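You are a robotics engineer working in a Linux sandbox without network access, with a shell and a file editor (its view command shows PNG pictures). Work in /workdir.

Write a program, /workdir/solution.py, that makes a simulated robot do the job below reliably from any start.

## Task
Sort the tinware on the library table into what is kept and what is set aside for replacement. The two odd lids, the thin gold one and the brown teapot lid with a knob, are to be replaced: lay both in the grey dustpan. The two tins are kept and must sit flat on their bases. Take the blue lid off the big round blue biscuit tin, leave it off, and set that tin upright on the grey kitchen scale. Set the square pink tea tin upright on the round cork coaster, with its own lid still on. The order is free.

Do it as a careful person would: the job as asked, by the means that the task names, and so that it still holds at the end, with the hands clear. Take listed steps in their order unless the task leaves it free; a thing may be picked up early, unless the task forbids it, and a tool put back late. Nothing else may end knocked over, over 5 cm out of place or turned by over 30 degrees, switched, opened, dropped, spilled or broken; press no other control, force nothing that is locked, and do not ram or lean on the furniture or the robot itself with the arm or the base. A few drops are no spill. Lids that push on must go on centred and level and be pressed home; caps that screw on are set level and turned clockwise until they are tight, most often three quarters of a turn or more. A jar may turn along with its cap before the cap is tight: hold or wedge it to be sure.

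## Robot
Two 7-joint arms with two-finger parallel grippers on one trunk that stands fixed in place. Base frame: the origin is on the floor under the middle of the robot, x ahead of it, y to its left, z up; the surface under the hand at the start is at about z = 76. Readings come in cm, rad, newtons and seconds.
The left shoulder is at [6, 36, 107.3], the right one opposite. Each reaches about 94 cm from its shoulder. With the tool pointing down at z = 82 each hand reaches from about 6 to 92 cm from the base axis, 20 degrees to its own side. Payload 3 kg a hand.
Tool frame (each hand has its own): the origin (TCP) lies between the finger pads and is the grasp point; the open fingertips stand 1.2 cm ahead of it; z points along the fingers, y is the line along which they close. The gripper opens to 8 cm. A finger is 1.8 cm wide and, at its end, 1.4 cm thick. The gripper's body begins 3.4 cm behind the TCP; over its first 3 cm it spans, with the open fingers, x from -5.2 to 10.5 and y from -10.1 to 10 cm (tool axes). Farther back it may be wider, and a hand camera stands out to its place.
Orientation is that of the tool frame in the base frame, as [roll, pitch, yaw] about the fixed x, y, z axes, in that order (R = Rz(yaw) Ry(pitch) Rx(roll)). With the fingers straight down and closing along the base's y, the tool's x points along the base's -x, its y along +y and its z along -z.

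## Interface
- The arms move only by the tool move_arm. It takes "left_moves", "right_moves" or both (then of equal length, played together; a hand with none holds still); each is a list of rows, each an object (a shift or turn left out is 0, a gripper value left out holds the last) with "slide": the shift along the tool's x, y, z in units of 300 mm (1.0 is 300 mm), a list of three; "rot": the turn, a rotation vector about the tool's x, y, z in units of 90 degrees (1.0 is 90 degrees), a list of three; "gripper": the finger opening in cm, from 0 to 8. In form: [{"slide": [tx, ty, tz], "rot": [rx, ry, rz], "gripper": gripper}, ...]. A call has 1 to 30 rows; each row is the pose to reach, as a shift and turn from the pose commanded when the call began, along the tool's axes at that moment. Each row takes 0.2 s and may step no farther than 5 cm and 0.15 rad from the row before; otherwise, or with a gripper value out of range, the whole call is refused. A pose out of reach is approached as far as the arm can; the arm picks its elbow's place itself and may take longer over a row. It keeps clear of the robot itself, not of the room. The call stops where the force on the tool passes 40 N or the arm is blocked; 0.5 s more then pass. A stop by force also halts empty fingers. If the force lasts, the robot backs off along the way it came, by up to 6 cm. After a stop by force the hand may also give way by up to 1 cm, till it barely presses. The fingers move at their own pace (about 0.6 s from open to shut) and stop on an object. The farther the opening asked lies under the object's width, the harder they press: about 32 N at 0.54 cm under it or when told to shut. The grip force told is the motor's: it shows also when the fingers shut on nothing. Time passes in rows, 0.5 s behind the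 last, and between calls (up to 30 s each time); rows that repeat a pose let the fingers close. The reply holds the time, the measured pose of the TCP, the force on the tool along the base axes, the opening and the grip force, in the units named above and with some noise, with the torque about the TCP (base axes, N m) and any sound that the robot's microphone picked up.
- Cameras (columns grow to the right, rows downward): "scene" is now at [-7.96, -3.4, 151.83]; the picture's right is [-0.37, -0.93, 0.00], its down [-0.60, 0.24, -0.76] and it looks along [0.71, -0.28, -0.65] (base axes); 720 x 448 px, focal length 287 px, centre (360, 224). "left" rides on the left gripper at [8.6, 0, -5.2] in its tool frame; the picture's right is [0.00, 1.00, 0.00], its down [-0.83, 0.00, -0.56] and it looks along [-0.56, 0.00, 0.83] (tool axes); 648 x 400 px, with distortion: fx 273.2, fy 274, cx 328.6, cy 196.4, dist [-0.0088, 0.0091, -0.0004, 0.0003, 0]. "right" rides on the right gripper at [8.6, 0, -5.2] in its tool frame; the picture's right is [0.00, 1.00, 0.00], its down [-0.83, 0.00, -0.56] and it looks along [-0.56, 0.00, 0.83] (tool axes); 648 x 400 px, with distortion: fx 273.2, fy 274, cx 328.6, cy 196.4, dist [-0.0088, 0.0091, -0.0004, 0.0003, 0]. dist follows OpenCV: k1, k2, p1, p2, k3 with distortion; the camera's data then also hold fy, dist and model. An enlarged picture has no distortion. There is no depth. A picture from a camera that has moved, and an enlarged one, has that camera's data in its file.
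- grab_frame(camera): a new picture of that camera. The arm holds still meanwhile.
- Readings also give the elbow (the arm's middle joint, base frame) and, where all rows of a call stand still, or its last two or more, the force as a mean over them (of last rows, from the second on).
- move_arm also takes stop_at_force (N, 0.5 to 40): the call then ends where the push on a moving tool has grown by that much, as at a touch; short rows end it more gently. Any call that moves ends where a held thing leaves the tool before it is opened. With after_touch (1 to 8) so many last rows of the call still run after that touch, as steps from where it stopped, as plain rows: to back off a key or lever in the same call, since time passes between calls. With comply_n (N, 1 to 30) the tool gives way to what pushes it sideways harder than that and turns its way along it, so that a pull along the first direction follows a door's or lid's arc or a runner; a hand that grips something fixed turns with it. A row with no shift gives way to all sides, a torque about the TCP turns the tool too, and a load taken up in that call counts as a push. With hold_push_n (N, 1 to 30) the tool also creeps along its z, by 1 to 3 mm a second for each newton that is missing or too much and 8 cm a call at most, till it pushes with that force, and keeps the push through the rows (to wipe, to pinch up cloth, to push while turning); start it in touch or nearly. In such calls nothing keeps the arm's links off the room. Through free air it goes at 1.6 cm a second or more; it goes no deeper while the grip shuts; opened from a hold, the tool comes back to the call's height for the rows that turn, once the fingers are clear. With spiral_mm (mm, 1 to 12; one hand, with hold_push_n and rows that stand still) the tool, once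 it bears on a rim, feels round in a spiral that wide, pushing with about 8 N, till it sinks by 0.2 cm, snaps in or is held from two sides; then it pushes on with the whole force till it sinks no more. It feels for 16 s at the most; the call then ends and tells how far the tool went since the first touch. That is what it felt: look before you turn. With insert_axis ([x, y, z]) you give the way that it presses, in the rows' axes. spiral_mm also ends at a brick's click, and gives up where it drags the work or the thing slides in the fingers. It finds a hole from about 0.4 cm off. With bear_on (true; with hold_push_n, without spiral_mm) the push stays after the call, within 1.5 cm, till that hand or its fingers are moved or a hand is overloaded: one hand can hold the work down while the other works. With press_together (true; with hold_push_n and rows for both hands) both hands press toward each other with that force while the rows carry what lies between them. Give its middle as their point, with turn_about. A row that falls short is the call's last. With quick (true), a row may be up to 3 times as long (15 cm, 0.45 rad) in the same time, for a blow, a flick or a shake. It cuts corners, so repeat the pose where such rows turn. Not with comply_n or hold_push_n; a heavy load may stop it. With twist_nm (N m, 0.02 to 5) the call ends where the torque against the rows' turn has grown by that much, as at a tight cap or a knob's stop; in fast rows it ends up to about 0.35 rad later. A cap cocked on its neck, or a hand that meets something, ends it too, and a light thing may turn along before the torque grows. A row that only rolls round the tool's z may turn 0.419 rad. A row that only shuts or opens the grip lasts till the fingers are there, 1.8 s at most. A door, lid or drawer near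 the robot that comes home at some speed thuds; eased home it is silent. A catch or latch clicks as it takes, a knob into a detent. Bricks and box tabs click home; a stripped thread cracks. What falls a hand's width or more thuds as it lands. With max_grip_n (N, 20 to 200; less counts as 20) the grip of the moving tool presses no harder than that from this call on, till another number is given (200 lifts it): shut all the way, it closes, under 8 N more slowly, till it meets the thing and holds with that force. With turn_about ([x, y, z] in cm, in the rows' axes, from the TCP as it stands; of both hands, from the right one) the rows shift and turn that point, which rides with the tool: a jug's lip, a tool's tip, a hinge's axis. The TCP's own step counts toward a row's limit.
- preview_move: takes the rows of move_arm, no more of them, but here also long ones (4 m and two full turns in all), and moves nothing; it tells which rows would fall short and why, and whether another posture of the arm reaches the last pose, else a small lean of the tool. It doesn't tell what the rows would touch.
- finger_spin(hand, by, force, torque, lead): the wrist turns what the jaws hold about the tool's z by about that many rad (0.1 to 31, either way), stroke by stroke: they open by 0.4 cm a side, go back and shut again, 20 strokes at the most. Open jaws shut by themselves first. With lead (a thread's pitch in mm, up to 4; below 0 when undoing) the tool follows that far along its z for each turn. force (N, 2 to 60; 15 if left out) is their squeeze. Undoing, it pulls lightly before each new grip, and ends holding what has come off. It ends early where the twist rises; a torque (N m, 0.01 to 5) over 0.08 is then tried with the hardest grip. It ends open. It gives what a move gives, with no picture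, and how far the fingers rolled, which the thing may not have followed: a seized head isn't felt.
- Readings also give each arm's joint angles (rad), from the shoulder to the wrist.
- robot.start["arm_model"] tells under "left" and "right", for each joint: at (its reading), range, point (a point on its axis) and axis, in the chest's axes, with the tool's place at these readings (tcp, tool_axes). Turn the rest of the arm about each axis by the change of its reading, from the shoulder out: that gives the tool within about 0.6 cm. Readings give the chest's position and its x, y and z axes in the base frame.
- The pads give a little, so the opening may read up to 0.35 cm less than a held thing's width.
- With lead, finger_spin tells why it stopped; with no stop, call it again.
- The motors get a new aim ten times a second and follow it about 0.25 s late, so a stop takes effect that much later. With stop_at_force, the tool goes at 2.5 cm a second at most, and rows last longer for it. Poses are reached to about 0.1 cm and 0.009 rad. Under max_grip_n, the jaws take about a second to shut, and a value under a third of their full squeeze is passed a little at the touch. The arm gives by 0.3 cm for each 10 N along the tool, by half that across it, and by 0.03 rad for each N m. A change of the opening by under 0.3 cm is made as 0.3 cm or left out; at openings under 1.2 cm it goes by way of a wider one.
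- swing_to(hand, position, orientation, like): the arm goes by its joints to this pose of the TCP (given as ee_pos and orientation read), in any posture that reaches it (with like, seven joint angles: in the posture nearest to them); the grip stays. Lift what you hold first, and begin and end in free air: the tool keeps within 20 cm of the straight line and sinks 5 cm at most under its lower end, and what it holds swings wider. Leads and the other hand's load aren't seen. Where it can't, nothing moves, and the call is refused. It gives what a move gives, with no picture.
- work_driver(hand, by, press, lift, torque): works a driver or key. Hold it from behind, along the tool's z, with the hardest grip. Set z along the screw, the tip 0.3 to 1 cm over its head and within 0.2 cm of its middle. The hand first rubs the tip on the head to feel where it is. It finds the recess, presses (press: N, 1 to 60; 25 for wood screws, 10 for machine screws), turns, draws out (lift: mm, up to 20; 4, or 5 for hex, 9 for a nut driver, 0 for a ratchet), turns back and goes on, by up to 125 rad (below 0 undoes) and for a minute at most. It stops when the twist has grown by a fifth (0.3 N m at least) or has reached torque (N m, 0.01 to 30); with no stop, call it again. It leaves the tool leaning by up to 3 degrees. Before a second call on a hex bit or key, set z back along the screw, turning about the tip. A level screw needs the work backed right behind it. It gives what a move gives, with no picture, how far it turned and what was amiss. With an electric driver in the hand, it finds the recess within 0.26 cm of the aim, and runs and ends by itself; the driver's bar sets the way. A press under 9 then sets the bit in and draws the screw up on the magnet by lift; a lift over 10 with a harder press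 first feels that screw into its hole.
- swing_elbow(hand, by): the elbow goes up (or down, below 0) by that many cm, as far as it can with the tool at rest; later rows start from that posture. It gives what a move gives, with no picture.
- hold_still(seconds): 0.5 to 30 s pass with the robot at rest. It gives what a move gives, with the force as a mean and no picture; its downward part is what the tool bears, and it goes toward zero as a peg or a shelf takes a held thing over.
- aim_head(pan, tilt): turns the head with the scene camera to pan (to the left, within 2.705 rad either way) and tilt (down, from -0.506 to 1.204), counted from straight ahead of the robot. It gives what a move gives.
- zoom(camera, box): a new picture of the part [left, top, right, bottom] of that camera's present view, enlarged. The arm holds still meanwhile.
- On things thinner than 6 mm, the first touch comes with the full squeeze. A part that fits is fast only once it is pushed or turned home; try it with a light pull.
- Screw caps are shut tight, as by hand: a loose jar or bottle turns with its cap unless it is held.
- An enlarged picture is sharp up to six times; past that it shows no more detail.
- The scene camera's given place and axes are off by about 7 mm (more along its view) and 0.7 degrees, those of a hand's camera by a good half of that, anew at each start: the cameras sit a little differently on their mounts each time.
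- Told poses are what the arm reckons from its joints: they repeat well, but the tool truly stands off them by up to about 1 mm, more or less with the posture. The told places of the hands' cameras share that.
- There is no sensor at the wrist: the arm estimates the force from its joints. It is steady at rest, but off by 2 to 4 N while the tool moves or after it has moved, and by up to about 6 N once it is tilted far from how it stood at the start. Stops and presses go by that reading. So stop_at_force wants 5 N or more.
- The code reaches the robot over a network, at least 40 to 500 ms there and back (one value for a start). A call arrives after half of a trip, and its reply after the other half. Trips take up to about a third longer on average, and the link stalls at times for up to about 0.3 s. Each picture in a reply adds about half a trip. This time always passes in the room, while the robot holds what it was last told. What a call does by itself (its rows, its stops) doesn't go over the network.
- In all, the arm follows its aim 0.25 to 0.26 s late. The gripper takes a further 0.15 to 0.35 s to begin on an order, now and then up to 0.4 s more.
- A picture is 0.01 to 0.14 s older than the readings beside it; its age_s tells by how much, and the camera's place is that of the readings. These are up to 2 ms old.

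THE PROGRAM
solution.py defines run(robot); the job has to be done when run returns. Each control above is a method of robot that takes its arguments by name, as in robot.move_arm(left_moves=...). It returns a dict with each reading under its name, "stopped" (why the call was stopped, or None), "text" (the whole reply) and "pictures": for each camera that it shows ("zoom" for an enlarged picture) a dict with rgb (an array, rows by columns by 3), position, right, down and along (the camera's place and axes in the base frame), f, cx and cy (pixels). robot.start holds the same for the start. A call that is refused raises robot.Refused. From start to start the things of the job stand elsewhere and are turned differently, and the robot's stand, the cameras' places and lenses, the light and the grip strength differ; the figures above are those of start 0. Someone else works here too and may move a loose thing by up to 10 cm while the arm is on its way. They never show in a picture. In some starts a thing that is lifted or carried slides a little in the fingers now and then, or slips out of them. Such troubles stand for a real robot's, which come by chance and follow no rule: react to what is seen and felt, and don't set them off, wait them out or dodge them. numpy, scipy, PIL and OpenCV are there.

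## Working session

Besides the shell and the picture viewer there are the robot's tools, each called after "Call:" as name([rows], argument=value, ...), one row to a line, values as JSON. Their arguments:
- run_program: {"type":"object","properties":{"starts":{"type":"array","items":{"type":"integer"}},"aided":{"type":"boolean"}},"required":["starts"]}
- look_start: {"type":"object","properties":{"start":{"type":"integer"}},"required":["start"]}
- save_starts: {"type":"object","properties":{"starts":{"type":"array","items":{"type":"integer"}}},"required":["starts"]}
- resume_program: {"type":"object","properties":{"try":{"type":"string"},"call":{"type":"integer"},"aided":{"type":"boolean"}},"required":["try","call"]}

Start 0 reads:
time: 0.0
left_ee_pos: [63.86, 22.65, 102.7]
left_orientation: [-3.142, 0.0, -3.142]
left_contact_force: [0.0, 0.0, 0.0]
left_moment: [0.0, 0.0, 0.0]
left_width: 8.01
left_grip_force: 0.0
left_joint angles: [0.155, 0.178, 0.075, 1.957, -0.016, 1.007, 0.237]
left_elbow: [19.4, 33.29, 136.91]
right_ee_pos: [60.96, -26.68, 102.78]
right_orientation: [-3.142, 0.0, -3.141]
right_contact_force: [0.0, 0.0, 0.0]
right_moment: [0.0, 0.0, 0.0]
right_width: 8.01
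right_grip_force: 0.0
right_joint angles: [0.098, 0.073, 0.072, 2.093, -0.007, 0.976, 0.173]
right_elbow: [16.39, -34.41, 138.21]
chest position: [0.01, 0.01, 107.29]
chest axes: [[1.0, 0.0, 0.0], [0.0, 1.0, 0.0], [0.0, 0.0, 1.0]]
head pan, tilt: [-0.382, 0.707]
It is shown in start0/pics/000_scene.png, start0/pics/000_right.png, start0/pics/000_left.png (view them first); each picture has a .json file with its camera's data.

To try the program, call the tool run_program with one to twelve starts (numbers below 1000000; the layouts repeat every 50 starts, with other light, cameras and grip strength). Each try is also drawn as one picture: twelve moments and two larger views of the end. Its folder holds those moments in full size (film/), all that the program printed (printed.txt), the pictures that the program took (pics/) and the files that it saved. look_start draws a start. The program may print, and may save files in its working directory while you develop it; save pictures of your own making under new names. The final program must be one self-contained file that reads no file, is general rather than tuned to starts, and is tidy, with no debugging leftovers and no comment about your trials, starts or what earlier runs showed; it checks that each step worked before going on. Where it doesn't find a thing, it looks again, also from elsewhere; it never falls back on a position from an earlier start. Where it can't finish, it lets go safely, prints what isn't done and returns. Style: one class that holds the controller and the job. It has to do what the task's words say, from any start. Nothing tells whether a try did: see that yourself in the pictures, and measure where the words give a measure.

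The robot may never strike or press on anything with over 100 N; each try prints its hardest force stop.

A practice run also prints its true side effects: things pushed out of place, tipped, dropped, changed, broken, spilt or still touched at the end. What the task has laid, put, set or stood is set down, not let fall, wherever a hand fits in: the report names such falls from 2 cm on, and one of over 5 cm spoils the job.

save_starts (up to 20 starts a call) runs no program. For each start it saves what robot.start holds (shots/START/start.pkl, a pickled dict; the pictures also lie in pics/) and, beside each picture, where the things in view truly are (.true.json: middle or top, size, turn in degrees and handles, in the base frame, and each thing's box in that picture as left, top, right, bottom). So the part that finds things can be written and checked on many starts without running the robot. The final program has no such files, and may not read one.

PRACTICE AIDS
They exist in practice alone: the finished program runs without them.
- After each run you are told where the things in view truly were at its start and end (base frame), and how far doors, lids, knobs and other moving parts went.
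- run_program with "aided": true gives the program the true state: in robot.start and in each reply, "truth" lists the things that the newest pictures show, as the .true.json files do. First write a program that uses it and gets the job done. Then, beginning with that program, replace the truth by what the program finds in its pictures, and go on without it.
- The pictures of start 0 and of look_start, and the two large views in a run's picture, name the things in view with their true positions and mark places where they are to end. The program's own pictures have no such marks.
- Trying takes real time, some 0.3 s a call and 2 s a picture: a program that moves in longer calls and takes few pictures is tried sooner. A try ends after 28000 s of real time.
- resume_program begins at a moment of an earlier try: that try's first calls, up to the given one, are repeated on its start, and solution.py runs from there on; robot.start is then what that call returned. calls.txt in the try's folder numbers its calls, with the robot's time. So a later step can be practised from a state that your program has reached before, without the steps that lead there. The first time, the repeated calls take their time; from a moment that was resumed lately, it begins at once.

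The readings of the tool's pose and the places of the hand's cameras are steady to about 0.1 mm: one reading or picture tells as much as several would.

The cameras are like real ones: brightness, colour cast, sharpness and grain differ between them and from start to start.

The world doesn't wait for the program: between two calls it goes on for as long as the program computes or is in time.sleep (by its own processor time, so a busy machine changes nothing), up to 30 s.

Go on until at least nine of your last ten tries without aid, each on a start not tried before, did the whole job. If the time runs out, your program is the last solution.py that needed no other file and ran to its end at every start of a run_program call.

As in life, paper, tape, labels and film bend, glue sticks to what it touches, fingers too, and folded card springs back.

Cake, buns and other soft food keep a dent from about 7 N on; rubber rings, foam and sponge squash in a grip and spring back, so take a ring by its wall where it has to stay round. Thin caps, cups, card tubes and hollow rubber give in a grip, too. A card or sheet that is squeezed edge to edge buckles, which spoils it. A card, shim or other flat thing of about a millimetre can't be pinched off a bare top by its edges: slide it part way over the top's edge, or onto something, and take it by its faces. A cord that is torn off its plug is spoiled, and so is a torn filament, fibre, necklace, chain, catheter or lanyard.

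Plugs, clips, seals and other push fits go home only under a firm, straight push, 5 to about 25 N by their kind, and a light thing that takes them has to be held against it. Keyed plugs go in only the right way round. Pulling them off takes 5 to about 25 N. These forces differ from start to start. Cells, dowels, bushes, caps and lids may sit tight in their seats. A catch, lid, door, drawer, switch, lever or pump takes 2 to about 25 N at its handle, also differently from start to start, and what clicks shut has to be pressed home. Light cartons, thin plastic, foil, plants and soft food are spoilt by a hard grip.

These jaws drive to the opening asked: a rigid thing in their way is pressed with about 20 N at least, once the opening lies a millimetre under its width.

```bash
cd /workdir; ls -laR . | head -60; cat start0/pics/*.json; python3 -c "import cv2, scipy, numpy; print(cv2.__version__, scipy.__version__, numpy.__version__)"; nproc; free -g
```

```text
.:
total 16
drwxr-xr-x  4 agent agent 4096 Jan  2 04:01 .
drwxr-xr-x 22 root  root  4096 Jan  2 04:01 ..
drwxr-xr-x  2 agent agent 4096 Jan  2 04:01 pics
drwxr-xr-x  3 agent agent 4096 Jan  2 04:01 start0

./pics:
total 8
drwxr-xr-x 2 agent agent 4096 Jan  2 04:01 .
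drwxr-xr-x 4 agent agent 4096 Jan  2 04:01 ..

./start0:
total 12
drwxr-xr-x 3 agent agent 4096 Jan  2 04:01 .
drwxr-xr-x 4 agent agent 4096 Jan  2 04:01 ..
drwxr-xr-x 2 agent agent 4096 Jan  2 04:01 pics

./start0/pics:
total 1164
drwxr-xr-x 2 agent agent   4096 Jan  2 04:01 .
drwxr-xr-x 3 agent agent   4096 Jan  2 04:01 ..
-rw-r--r-- 1 agent agent    270 Jan  1  1970 000_left.json
-rw-r--r-- 1 agent agent 321423 Jan  1  1970 000_left.png
-rw-r--r-- 1 agent agent    274 Jan  1  1970 000_right.json
-rw-r--r-- 1 agent agent 308937 Jan  1  1970 000_right.png
-rw-r--r-- 1 agent agent    196 Jan  1  1970 000_scene.json
-rw-r--r-- 1 agent agent 536190 Jan  1  1970 000_scene.png
{"position": [55.37, 22.56, 107.87], "right": [0.0013, 1.0, 0.0007], "down": [0.8272, -0.0014, 0.562], "along": [0.562, -0.0001, -0.8272], "f": 273.2, "cx": 328.6, "cy": 196.4, "fy": 274.0, "dist": [-0.0088, 0.0091, -0.0004, 0.0003, 0], "model": "radial", "age_s": 0.05}{"position": [52.34, -26.64, 108.03], "right": [0.0015, 1.0, 0.0007], "down": [0.8275, -0.0016, 0.5614], "along": [0.5614, -0.0003, -0.8275], "f": 273.2, "cx": 328.6, "cy": 196.4, "fy": 274.0, "dist": [-0.0088, 0.0091, -0.0004, 0.0003, 0], "model": "radial", "age_s": 0.023}{"position": [-7.96, -3.4, 151.83], "right": [-0.3734, -0.9277, 0.0], "down": [-0.6021, 0.2424, -0.7607], "along": [0.7057, -0.2841, -0.6491], "f": 287.1, "cx": 360.0, "cy": 224.0, "age_s": 0.033}4.12.0 1.16.1 2.3.5
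2
               total        used        free      shared  buff/cache   available
Mem:               3           0           3           0           0           3
Swap:              0           0           0
```

View /workdir/start0/pics/000_scene.png

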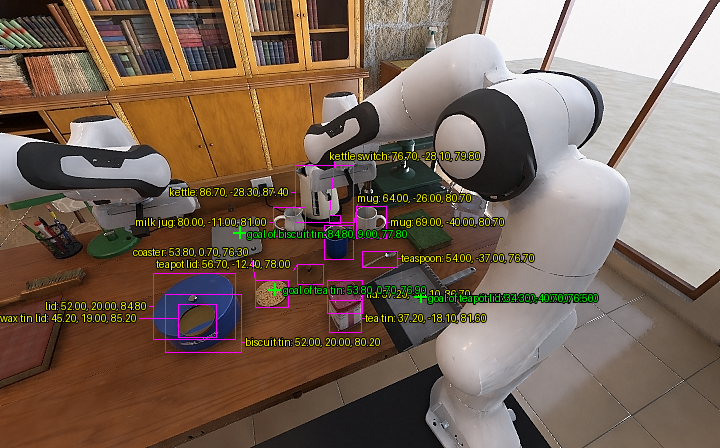

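View /workdir/start0/pics/000_right.png

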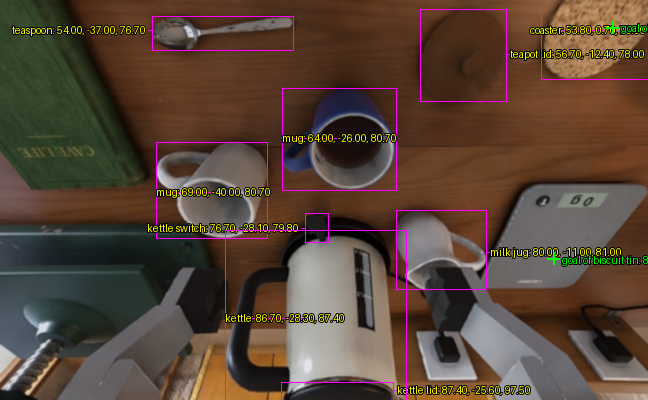

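View /workdir/start0/pics/000_left.png

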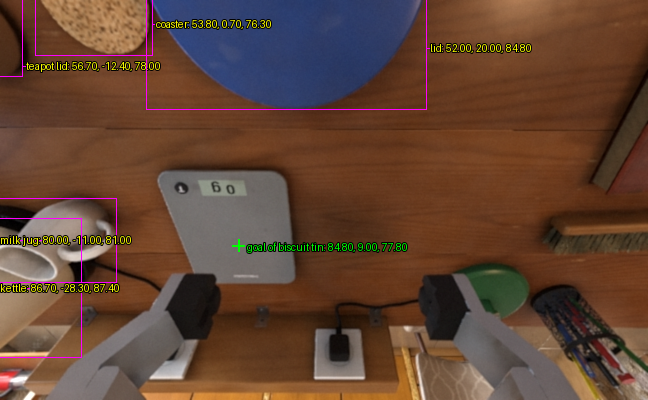

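Call:
save_starts(starts=[0,1,2,3,4,5,6,7,8,9,10,11,12,13,14,15,16,17,18,19])

```text
shots/0: start.pkl, pics/000_scene.true.json, pics/000_right.true.json, pics/000_left.true.json
shots/1: start.pkl, pics/000_scene.true.json, pics/000_right.true.json, pics/000_left.true.json
shots/2: start.pkl, pics/000_scene.true.json, pics/000_right.true.json, pics/000_left.true.json
shots/3: start.pkl, pics/000_scene.true.json, pics/000_right.true.json, pics/000_left.true.json
shots/4: start.pkl, pics/000_scene.true.json, pics/000_right.true.json, pics/000_left.true.json
shots/5: start.pkl, pics/000_scene.true.json, pics/000_right.true.json, pics/000_left.true.json
shots/6: start.pkl, pics/000_scene.true.json, pics/000_right.true.json, pics/000_left.true.json
shots/7: start.pkl, pics/000_scene.true.json, pics/000_right.true.json, pics/000_left.true.json
shots/8: start.pkl, pics/000_scene.true.json, pics/000_right.true.json, pics/000_left.true.json
shots/9: start.pkl, pics/000_scene.true.json, pics/000_right.true.json, pics/000_left.true.json
shots/10: start.pkl, pics/000_scene.true.json, pics/000_right.true.json, pics/000_left.true.json
shots/11: start.pkl, pics/000_scene.true.json, pics/000_right.true.json, pics/000_left.true.json
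shots/12: start.pkl, pics/000_scene.true.json, pics/000_right.true.json, pics/000_left.true.json
shots/13: start.pkl, pics/000_scene.true.json, pics/000_right.true.json, pics/000_left.true.json
shots/14: start.pkl, pics/000_scene.true.json, pics/000_right.true.json, pics/000_left.true.json
shots/15: start.pkl, pics/000_scene.true.json, pics/000_right.true.json, pics/000_left.true.json
shots/16: start.pkl, pics/000_scene.true.json, pics/000_right.true.json, pics/000_left.true.json
shots/17: start.pkl, pics/000_scene.true.json, pics/000_right.true.json, pics/000_left.true.json
shots/18: start.pkl, pics/000_scene.true.json, pics/000_right.true.json, pics/000_left.true.json
shots/19: start.pkl, pics/000_scene.true.json, pics/000_right.true.json, pics/000_left.true.json
```

Call:
look_start(start=1)

```text
time: 0.0
left_ee_pos: [58.38, 33.63, 112.99]
left_orientation: [-3.142, 0.0, -3.141]
left_contact_force: [0.0, 0.0, 0.0]
left_moment: [0.0, 0.0, 0.0]
left_width: 8.01
left_grip_force: 0.1
left_joint angles: [0.052, -0.108, -0.007, 2.042, 0.0, 1.208, 0.045]
left_elbow: [10.78, 35.82, 139.59]
right_ee_pos: [57.84, -23.38, 102.52]
right_orientation: [-3.141, 0.0, 3.139]
right_contact_force: [0.0, 0.0, 0.0]
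right_moment: [0.0, 0.0, 0.0]
right_width: 8.01
right_grip_force: 0.1
right_joint angles: [0.162, 0.009, 0.077, 2.182, 0.0, 0.951, 0.241]
right_elbow: [14.29, -33.98, 138.79]
chest position: [-0.0, 0.0, 107.3]
chest axes: [[1.0, -0.0002, 0.0], [0.0002, 1.0, 0.0], [0.0, 0.0, 1.0]]
head pan, tilt: [-0.007, 0.887]
pictures: runs/002_start1/pics/000_scene.png, runs/002_start1/pics/000_right.png, runs/002_start1/pics/000_left.png
```

```bash
cd /workdir; ls shots shots/0 shots/0/pics; cat shots/0/pics/000_scene.true.json | python3 -m json.tool --compact; python3 -c "
import pickle
s=pickle.load(open('shots/0/start.pkl','rb'))
for k,v in s.items():
    if k=='pictures':
        for c,p in v.items(): print(c,{kk:(vv if kk!='rgb' else vv.shape) for kk,vv in p.items()})
    else: print(k,repr(v))
"
```

```text
shots:
0
1
10
11
12
13
14
15
16
17
18
19
2
3
4
5
6
7
8
9

shots/0:
pics
start.pkl

shots/0/pics:
000_left.json
000_left.png
000_left.true.json
000_right.json
000_right.png
000_right.true.json
000_scene.json
000_scene.png
000_scene.true.json
{"time_s":0.0,"things":[{"name":"wax tin lid","centre":[45.2,19.0,85.2],"size":[8.8,8.8,0.8],"yaw":-90.0,"tilt":4,"foot_top_z":[84.4,86.0],"box":[178,304,216,337]},{"name":"dustpan","top":[34.3,-40.7,76.5],"size":[14.3,20.2],"yaw":92.0},{"name":"teapot lid","centre":[56.7,-12.4,78.0],"size":[8.6,8.6,4.0],"yaw":160.0,"tilt":0,"foot_top_z":[76.0,80.0],"handles":[[56.7,-12.4,79.6]],"box":[297,264,323,284]},{"name":"biscuit tin","centre":[52.0,20.0,80.2],"size":[19.6,19.6,8.5],"yaw":-90.0,"tilt":0,"foot_top_z":[76.0,84.5],"box":[165,294,241,352]},{"name":"kitchen scale pan","top":[84.8,9.0,77.8],"size":[14.6,14.0],"yaw":-90.0},{"name":"tea tin","centre":[37.2,-18.1,81.6],"size":[7.4,7.4,11.3],"yaw":97.0,"tilt":0,"foot_top_z":[76.0,87.3],"box":[329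,300,361,332]},{"name":"coaster","centre":[53.8,0.7,76.3],"size":[10.0,10.0,0.6],"yaw":81.0,"tilt":0,"foot_top_z":[76.0,76.6],"box":[255,280,288,307]},{"name":"lid","centre":[52.0,20.0,84.8],"size":[20.2,20.2,3.4],"yaw":-90.0,"tilt":0,"foot_top_z":[83.1,86.5],"handles":[[52.0,20.0,86.0]],"box":[153,273,235,339]},{"name":"mug","centre":[64.0,-26.0,80.7],"size":[11.6,7.8,9.5],"yaw":-70.0,"tilt":0,"foot_top_z":[76.0,85.5],"handles":[[65.8,-31.0,81.5]],"box":[324,225,353,259]},{"name":"kettle lid","centre":[87.4,-25.6,97.5],"handles":[[87.8,-24.0,99.8]],"moves":"turns","axis":[0.97,-0.26,0.0],"pivot":[85.9,-31.2,97.5],"now":-0.0,"shut_open":[0.0,82.0]},{"name":"mug","centre":[69.0,-40.0,80.7],"size":[11.6,7.8,9.5],"yaw":-120.0,"tilt":0,"foot_top_z":[76.0,85.5],"handles":[[66.3,-44.6,81.5]],"box":[356,206,386,238]},{"name":"kettle switch","centre":[76.7,-28.1,79.8],"handles":[[76.2,-28.3,80.2]],"moves":"turns","axis":[0.26,-0.97,0.0],"pivot":[80.5,-27.1,79.8],"now":0.0,"shut_open":[0.0,14.0],"box":[329,215,340,223]},{"name":"lid","centre":[37.2,-18.1,86.7],"size":[8.2,8.2,1.8],"yaw":97.0,"tilt":0,"foot_top_z":[85.8,87.6],"box":[327,280,362,313]},{"name":"teaspoon","centre":[54.0,-37.0,76.7],"size":[14.0,2.9,1.4],"yaw":-85.0,"tilt":0,"foot_top_z":[76.0,77.4],"handles":[[53.8,-35.1,76.7]],"box":[362,251,397,267]},{"name":"kettle","centre":[86.7,-28.3,87.4],"size":[21.9,15.6,19.6],"yaw":-105.0,"tilt":0,"foot_top_z":[77.6,97.2],"handles":[[84.2,-37.3,88.9]],"box":[295,165,353,222]},{"name":"milk jug","centre":[80.0,-11.0,81.0],"size":[11.5,7.5,10.0],"yaw":90.0,"tilt":0,"foot_top_z":[76.0,86.0],"handles":[[80.0,-5.7,82.4]],"box":[273,207,305,236]}]}
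stopped None
text 'time: 0.0\nleft_ee_pos: [63.86, 22.65, 102.7]\nleft_orientation: [-3.142, 0.0, -3.142]\nleft_contact_force: [0.0, 0.0, 0.0]\nleft_moment: [0.0, 0.0, 0.0]\nleft_width: 8.01\nleft_grip_force: 0.0\nleft_joint angles: [0.155, 0.178, 0.075, 1.957, -0.016, 1.007, 0.237]\nleft_elbow: [19.4, 33.29, 136.91]\nright_ee_pos: [60.96, -26.68, 102.78]\nright_orientation: [-3.142, 0.0, -3.141]\nright_contact_force: [0.0, 0.0, 0.0]\nright_moment: [0.0, 0.0, 0.0]\nright_width: 8.01\nright_grip_force: 0.0\nright_joint angles: [0.098, 0.073, 0.072, 2.093, -0.007, 0.976, 0.173]\nright_elbow: [16.39, -34.41, 138.21]\nchest position: [0.01, 0.01, 107.29]\nchest axes: [[1.0, 0.0, 0.0], [0.0, 1.0, 0.0], [0.0, 0.0, 1.0]]\nhead pan, tilt: [-0.382, 0.707]'
time 0.0
left_ee_pos [63.86, 22.65, 102.7]
left_orientation [-3.142, 0.0, -3.142]
left_contact_force [0.0, 0.0, 0.0]
left_moment [0.0, 0.0, 0.0]
left_width 8.01
left_grip_force 0.0
left_joint angles [0.155, 0.178, 0.075, 1.957, -0.016, 1.007, 0.237]
left_elbow [19.4, 33.29, 136.91]
right_ee_pos [60.96, -26.68, 102.78]
right_orientation [-3.142, 0.0, -3.141]
right_contact_force [0.0, 0.0, 0.0]
right_moment [0.0, 0.0, 0.0]
right_width 8.01
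right_grip_force 0.0
right_joint angles [0.098, 0.073, 0.072, 2.093, -0.007, 0.976, 0.173]
right_elbow [16.39, -34.41, 138.21]
chest position [0.01, 0.01, 107.29]
chest axes [[1.0, 0.0, 0.0], [0.0, 1.0, 0.0], [0.0, 0.0, 1.0]]
head pan, tilt [-0.382, 0.707]
scene {'position': array([ -7.96,  -3.4 , 151.83]), 'right': array([-0.3734, -0.9277,  0.    ]), 'down': array([-0.6021,  0.2424, -0.7607]), 'along': array([ 0.7057, -0.2841, -0.6491]), 'f': 287.1, 'cx': 360.0, 'cy': 224.0, 'age_s': 0.033, 'rgb': (448, 720, 3)}
right {'position': array([ 52.34, -26.64, 108.03]), 'right': array([1.5e-03, 1.0e+00, 7.0e-04]), 'down': array([ 0.8275, -0.0016,  0.5614]), 'along': array([ 5.614e-01, -3.000e-04, -8.275e-01]), 'f': 273.2, 'cx': 328.6, 'cy': 196.4, 'fy': 274.0, 'dist': array([-0.0088,  0.0091, -0.0004,  0.0003,  0.    ]), 'model': 'radial', 'age_s': 0.023, 'rgb': (400, 648, 3)}
left {'position': array([ 55.37,  22.56, 107.87]), 'right': array([1.3e-03, 1.0e+00, 7.0e-04]), 'down': array([ 0.8272, -0.0014,  0.562 ]), 'along': array([ 5.620e-01, -1.000e-04, -8.272e-01]), 'f': 273.2, 'cx': 328.6, 'cy': 196.4, 'fy': 274.0, 'dist': array([-0.0088,  0.0091, -0.0004,  0.0003,  0.    ]), 'model': 'radial', 'age_s': 0.05, 'rgb': (400, 648, 3)}
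arm_model {'left': {'at': [0.15499, 0.17855, 0.07522, 1.95651, -0.01571, 1.00653, 0.23754], 'range': [[-2.86234, 2.86234], [-1.72788, 1.72788], [-2.86234, 2.86234], [0.10472, 3.03687], [-2.86234, 2.86234], [-0.57596, 3.12414], [-3.64774, 2.07694]], 'point': [[6.0, 36.0, 0.0], [6.0, 36.0, 0.0], [11.54, 35.13, 31.1], [19.45, 33.27, 29.64], [55.31, 24.73, 16.09], [55.31, 24.73, 16.09], [63.87, 22.66, 5.39]], 'axis': [[0.0, 0.0, -1.0], [0.1543, 0.988, 0.0], [-0.1755, 0.0274, -0.9841], [0.2269, 0.9738, -0.0133], [-0.8216, 0.1987, 0.5344], [0.2351, 0.972, 0.0], [-0.0004, 0.0001, 1.0]], 'slides': [False, False, False, False, False, False, False], 'tcp': [63.87, 22.66, -4.61], 'tool_axes': [[-1.0, -0.0001, -0.0004], [-0.0001, 1.0, -0.0001], [0.0004, -0.0001, -1.0]]}, 'right': {'at': [0.09791, 0.07365, 0.07103, 2.09335, -0.00628, 0.97494, 0.17226], 'range': [[-2.86234, 2.86234], [-1.72788, 1.72788], [-2.86234, 2.86234], [0.10472, 3.03687], [-2.86234, 2.86234], [-0.57596, 3.12414], [-3.64774, 2.07694]], 'point': [[6.0, -36.0, 0.0], [6.0, -36.0, 0.0], [8.31, -35.77, 31.51], [16.42, -34.39, 30.91], [52.3, -28.19, 16.18], [52.3, -28.19, 16.18], [60.97, -26.68, 5.48]], 'axis': [[0.0, 0.0, 1.0], [-0.0978, 0.9952, 0.0], [0.0732, 0.0072, 0.9973], [-0.168, 0.9858, 0.0052], [0.8153, 0.142, -0.5613], [-0.1715, 0.9852, 0.0], [-0.0002, 0.0, -1.0]], 'slides': [False, False, False, False, False, False, False], 'tcp': [60.97, -26.68, -4.52], 'tool_axes': [[-1.0, -0.0001, 0.0002], [-0.0001, 1.0, 0.0], [-0.0002, 0.0, -1.0]]}}
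```

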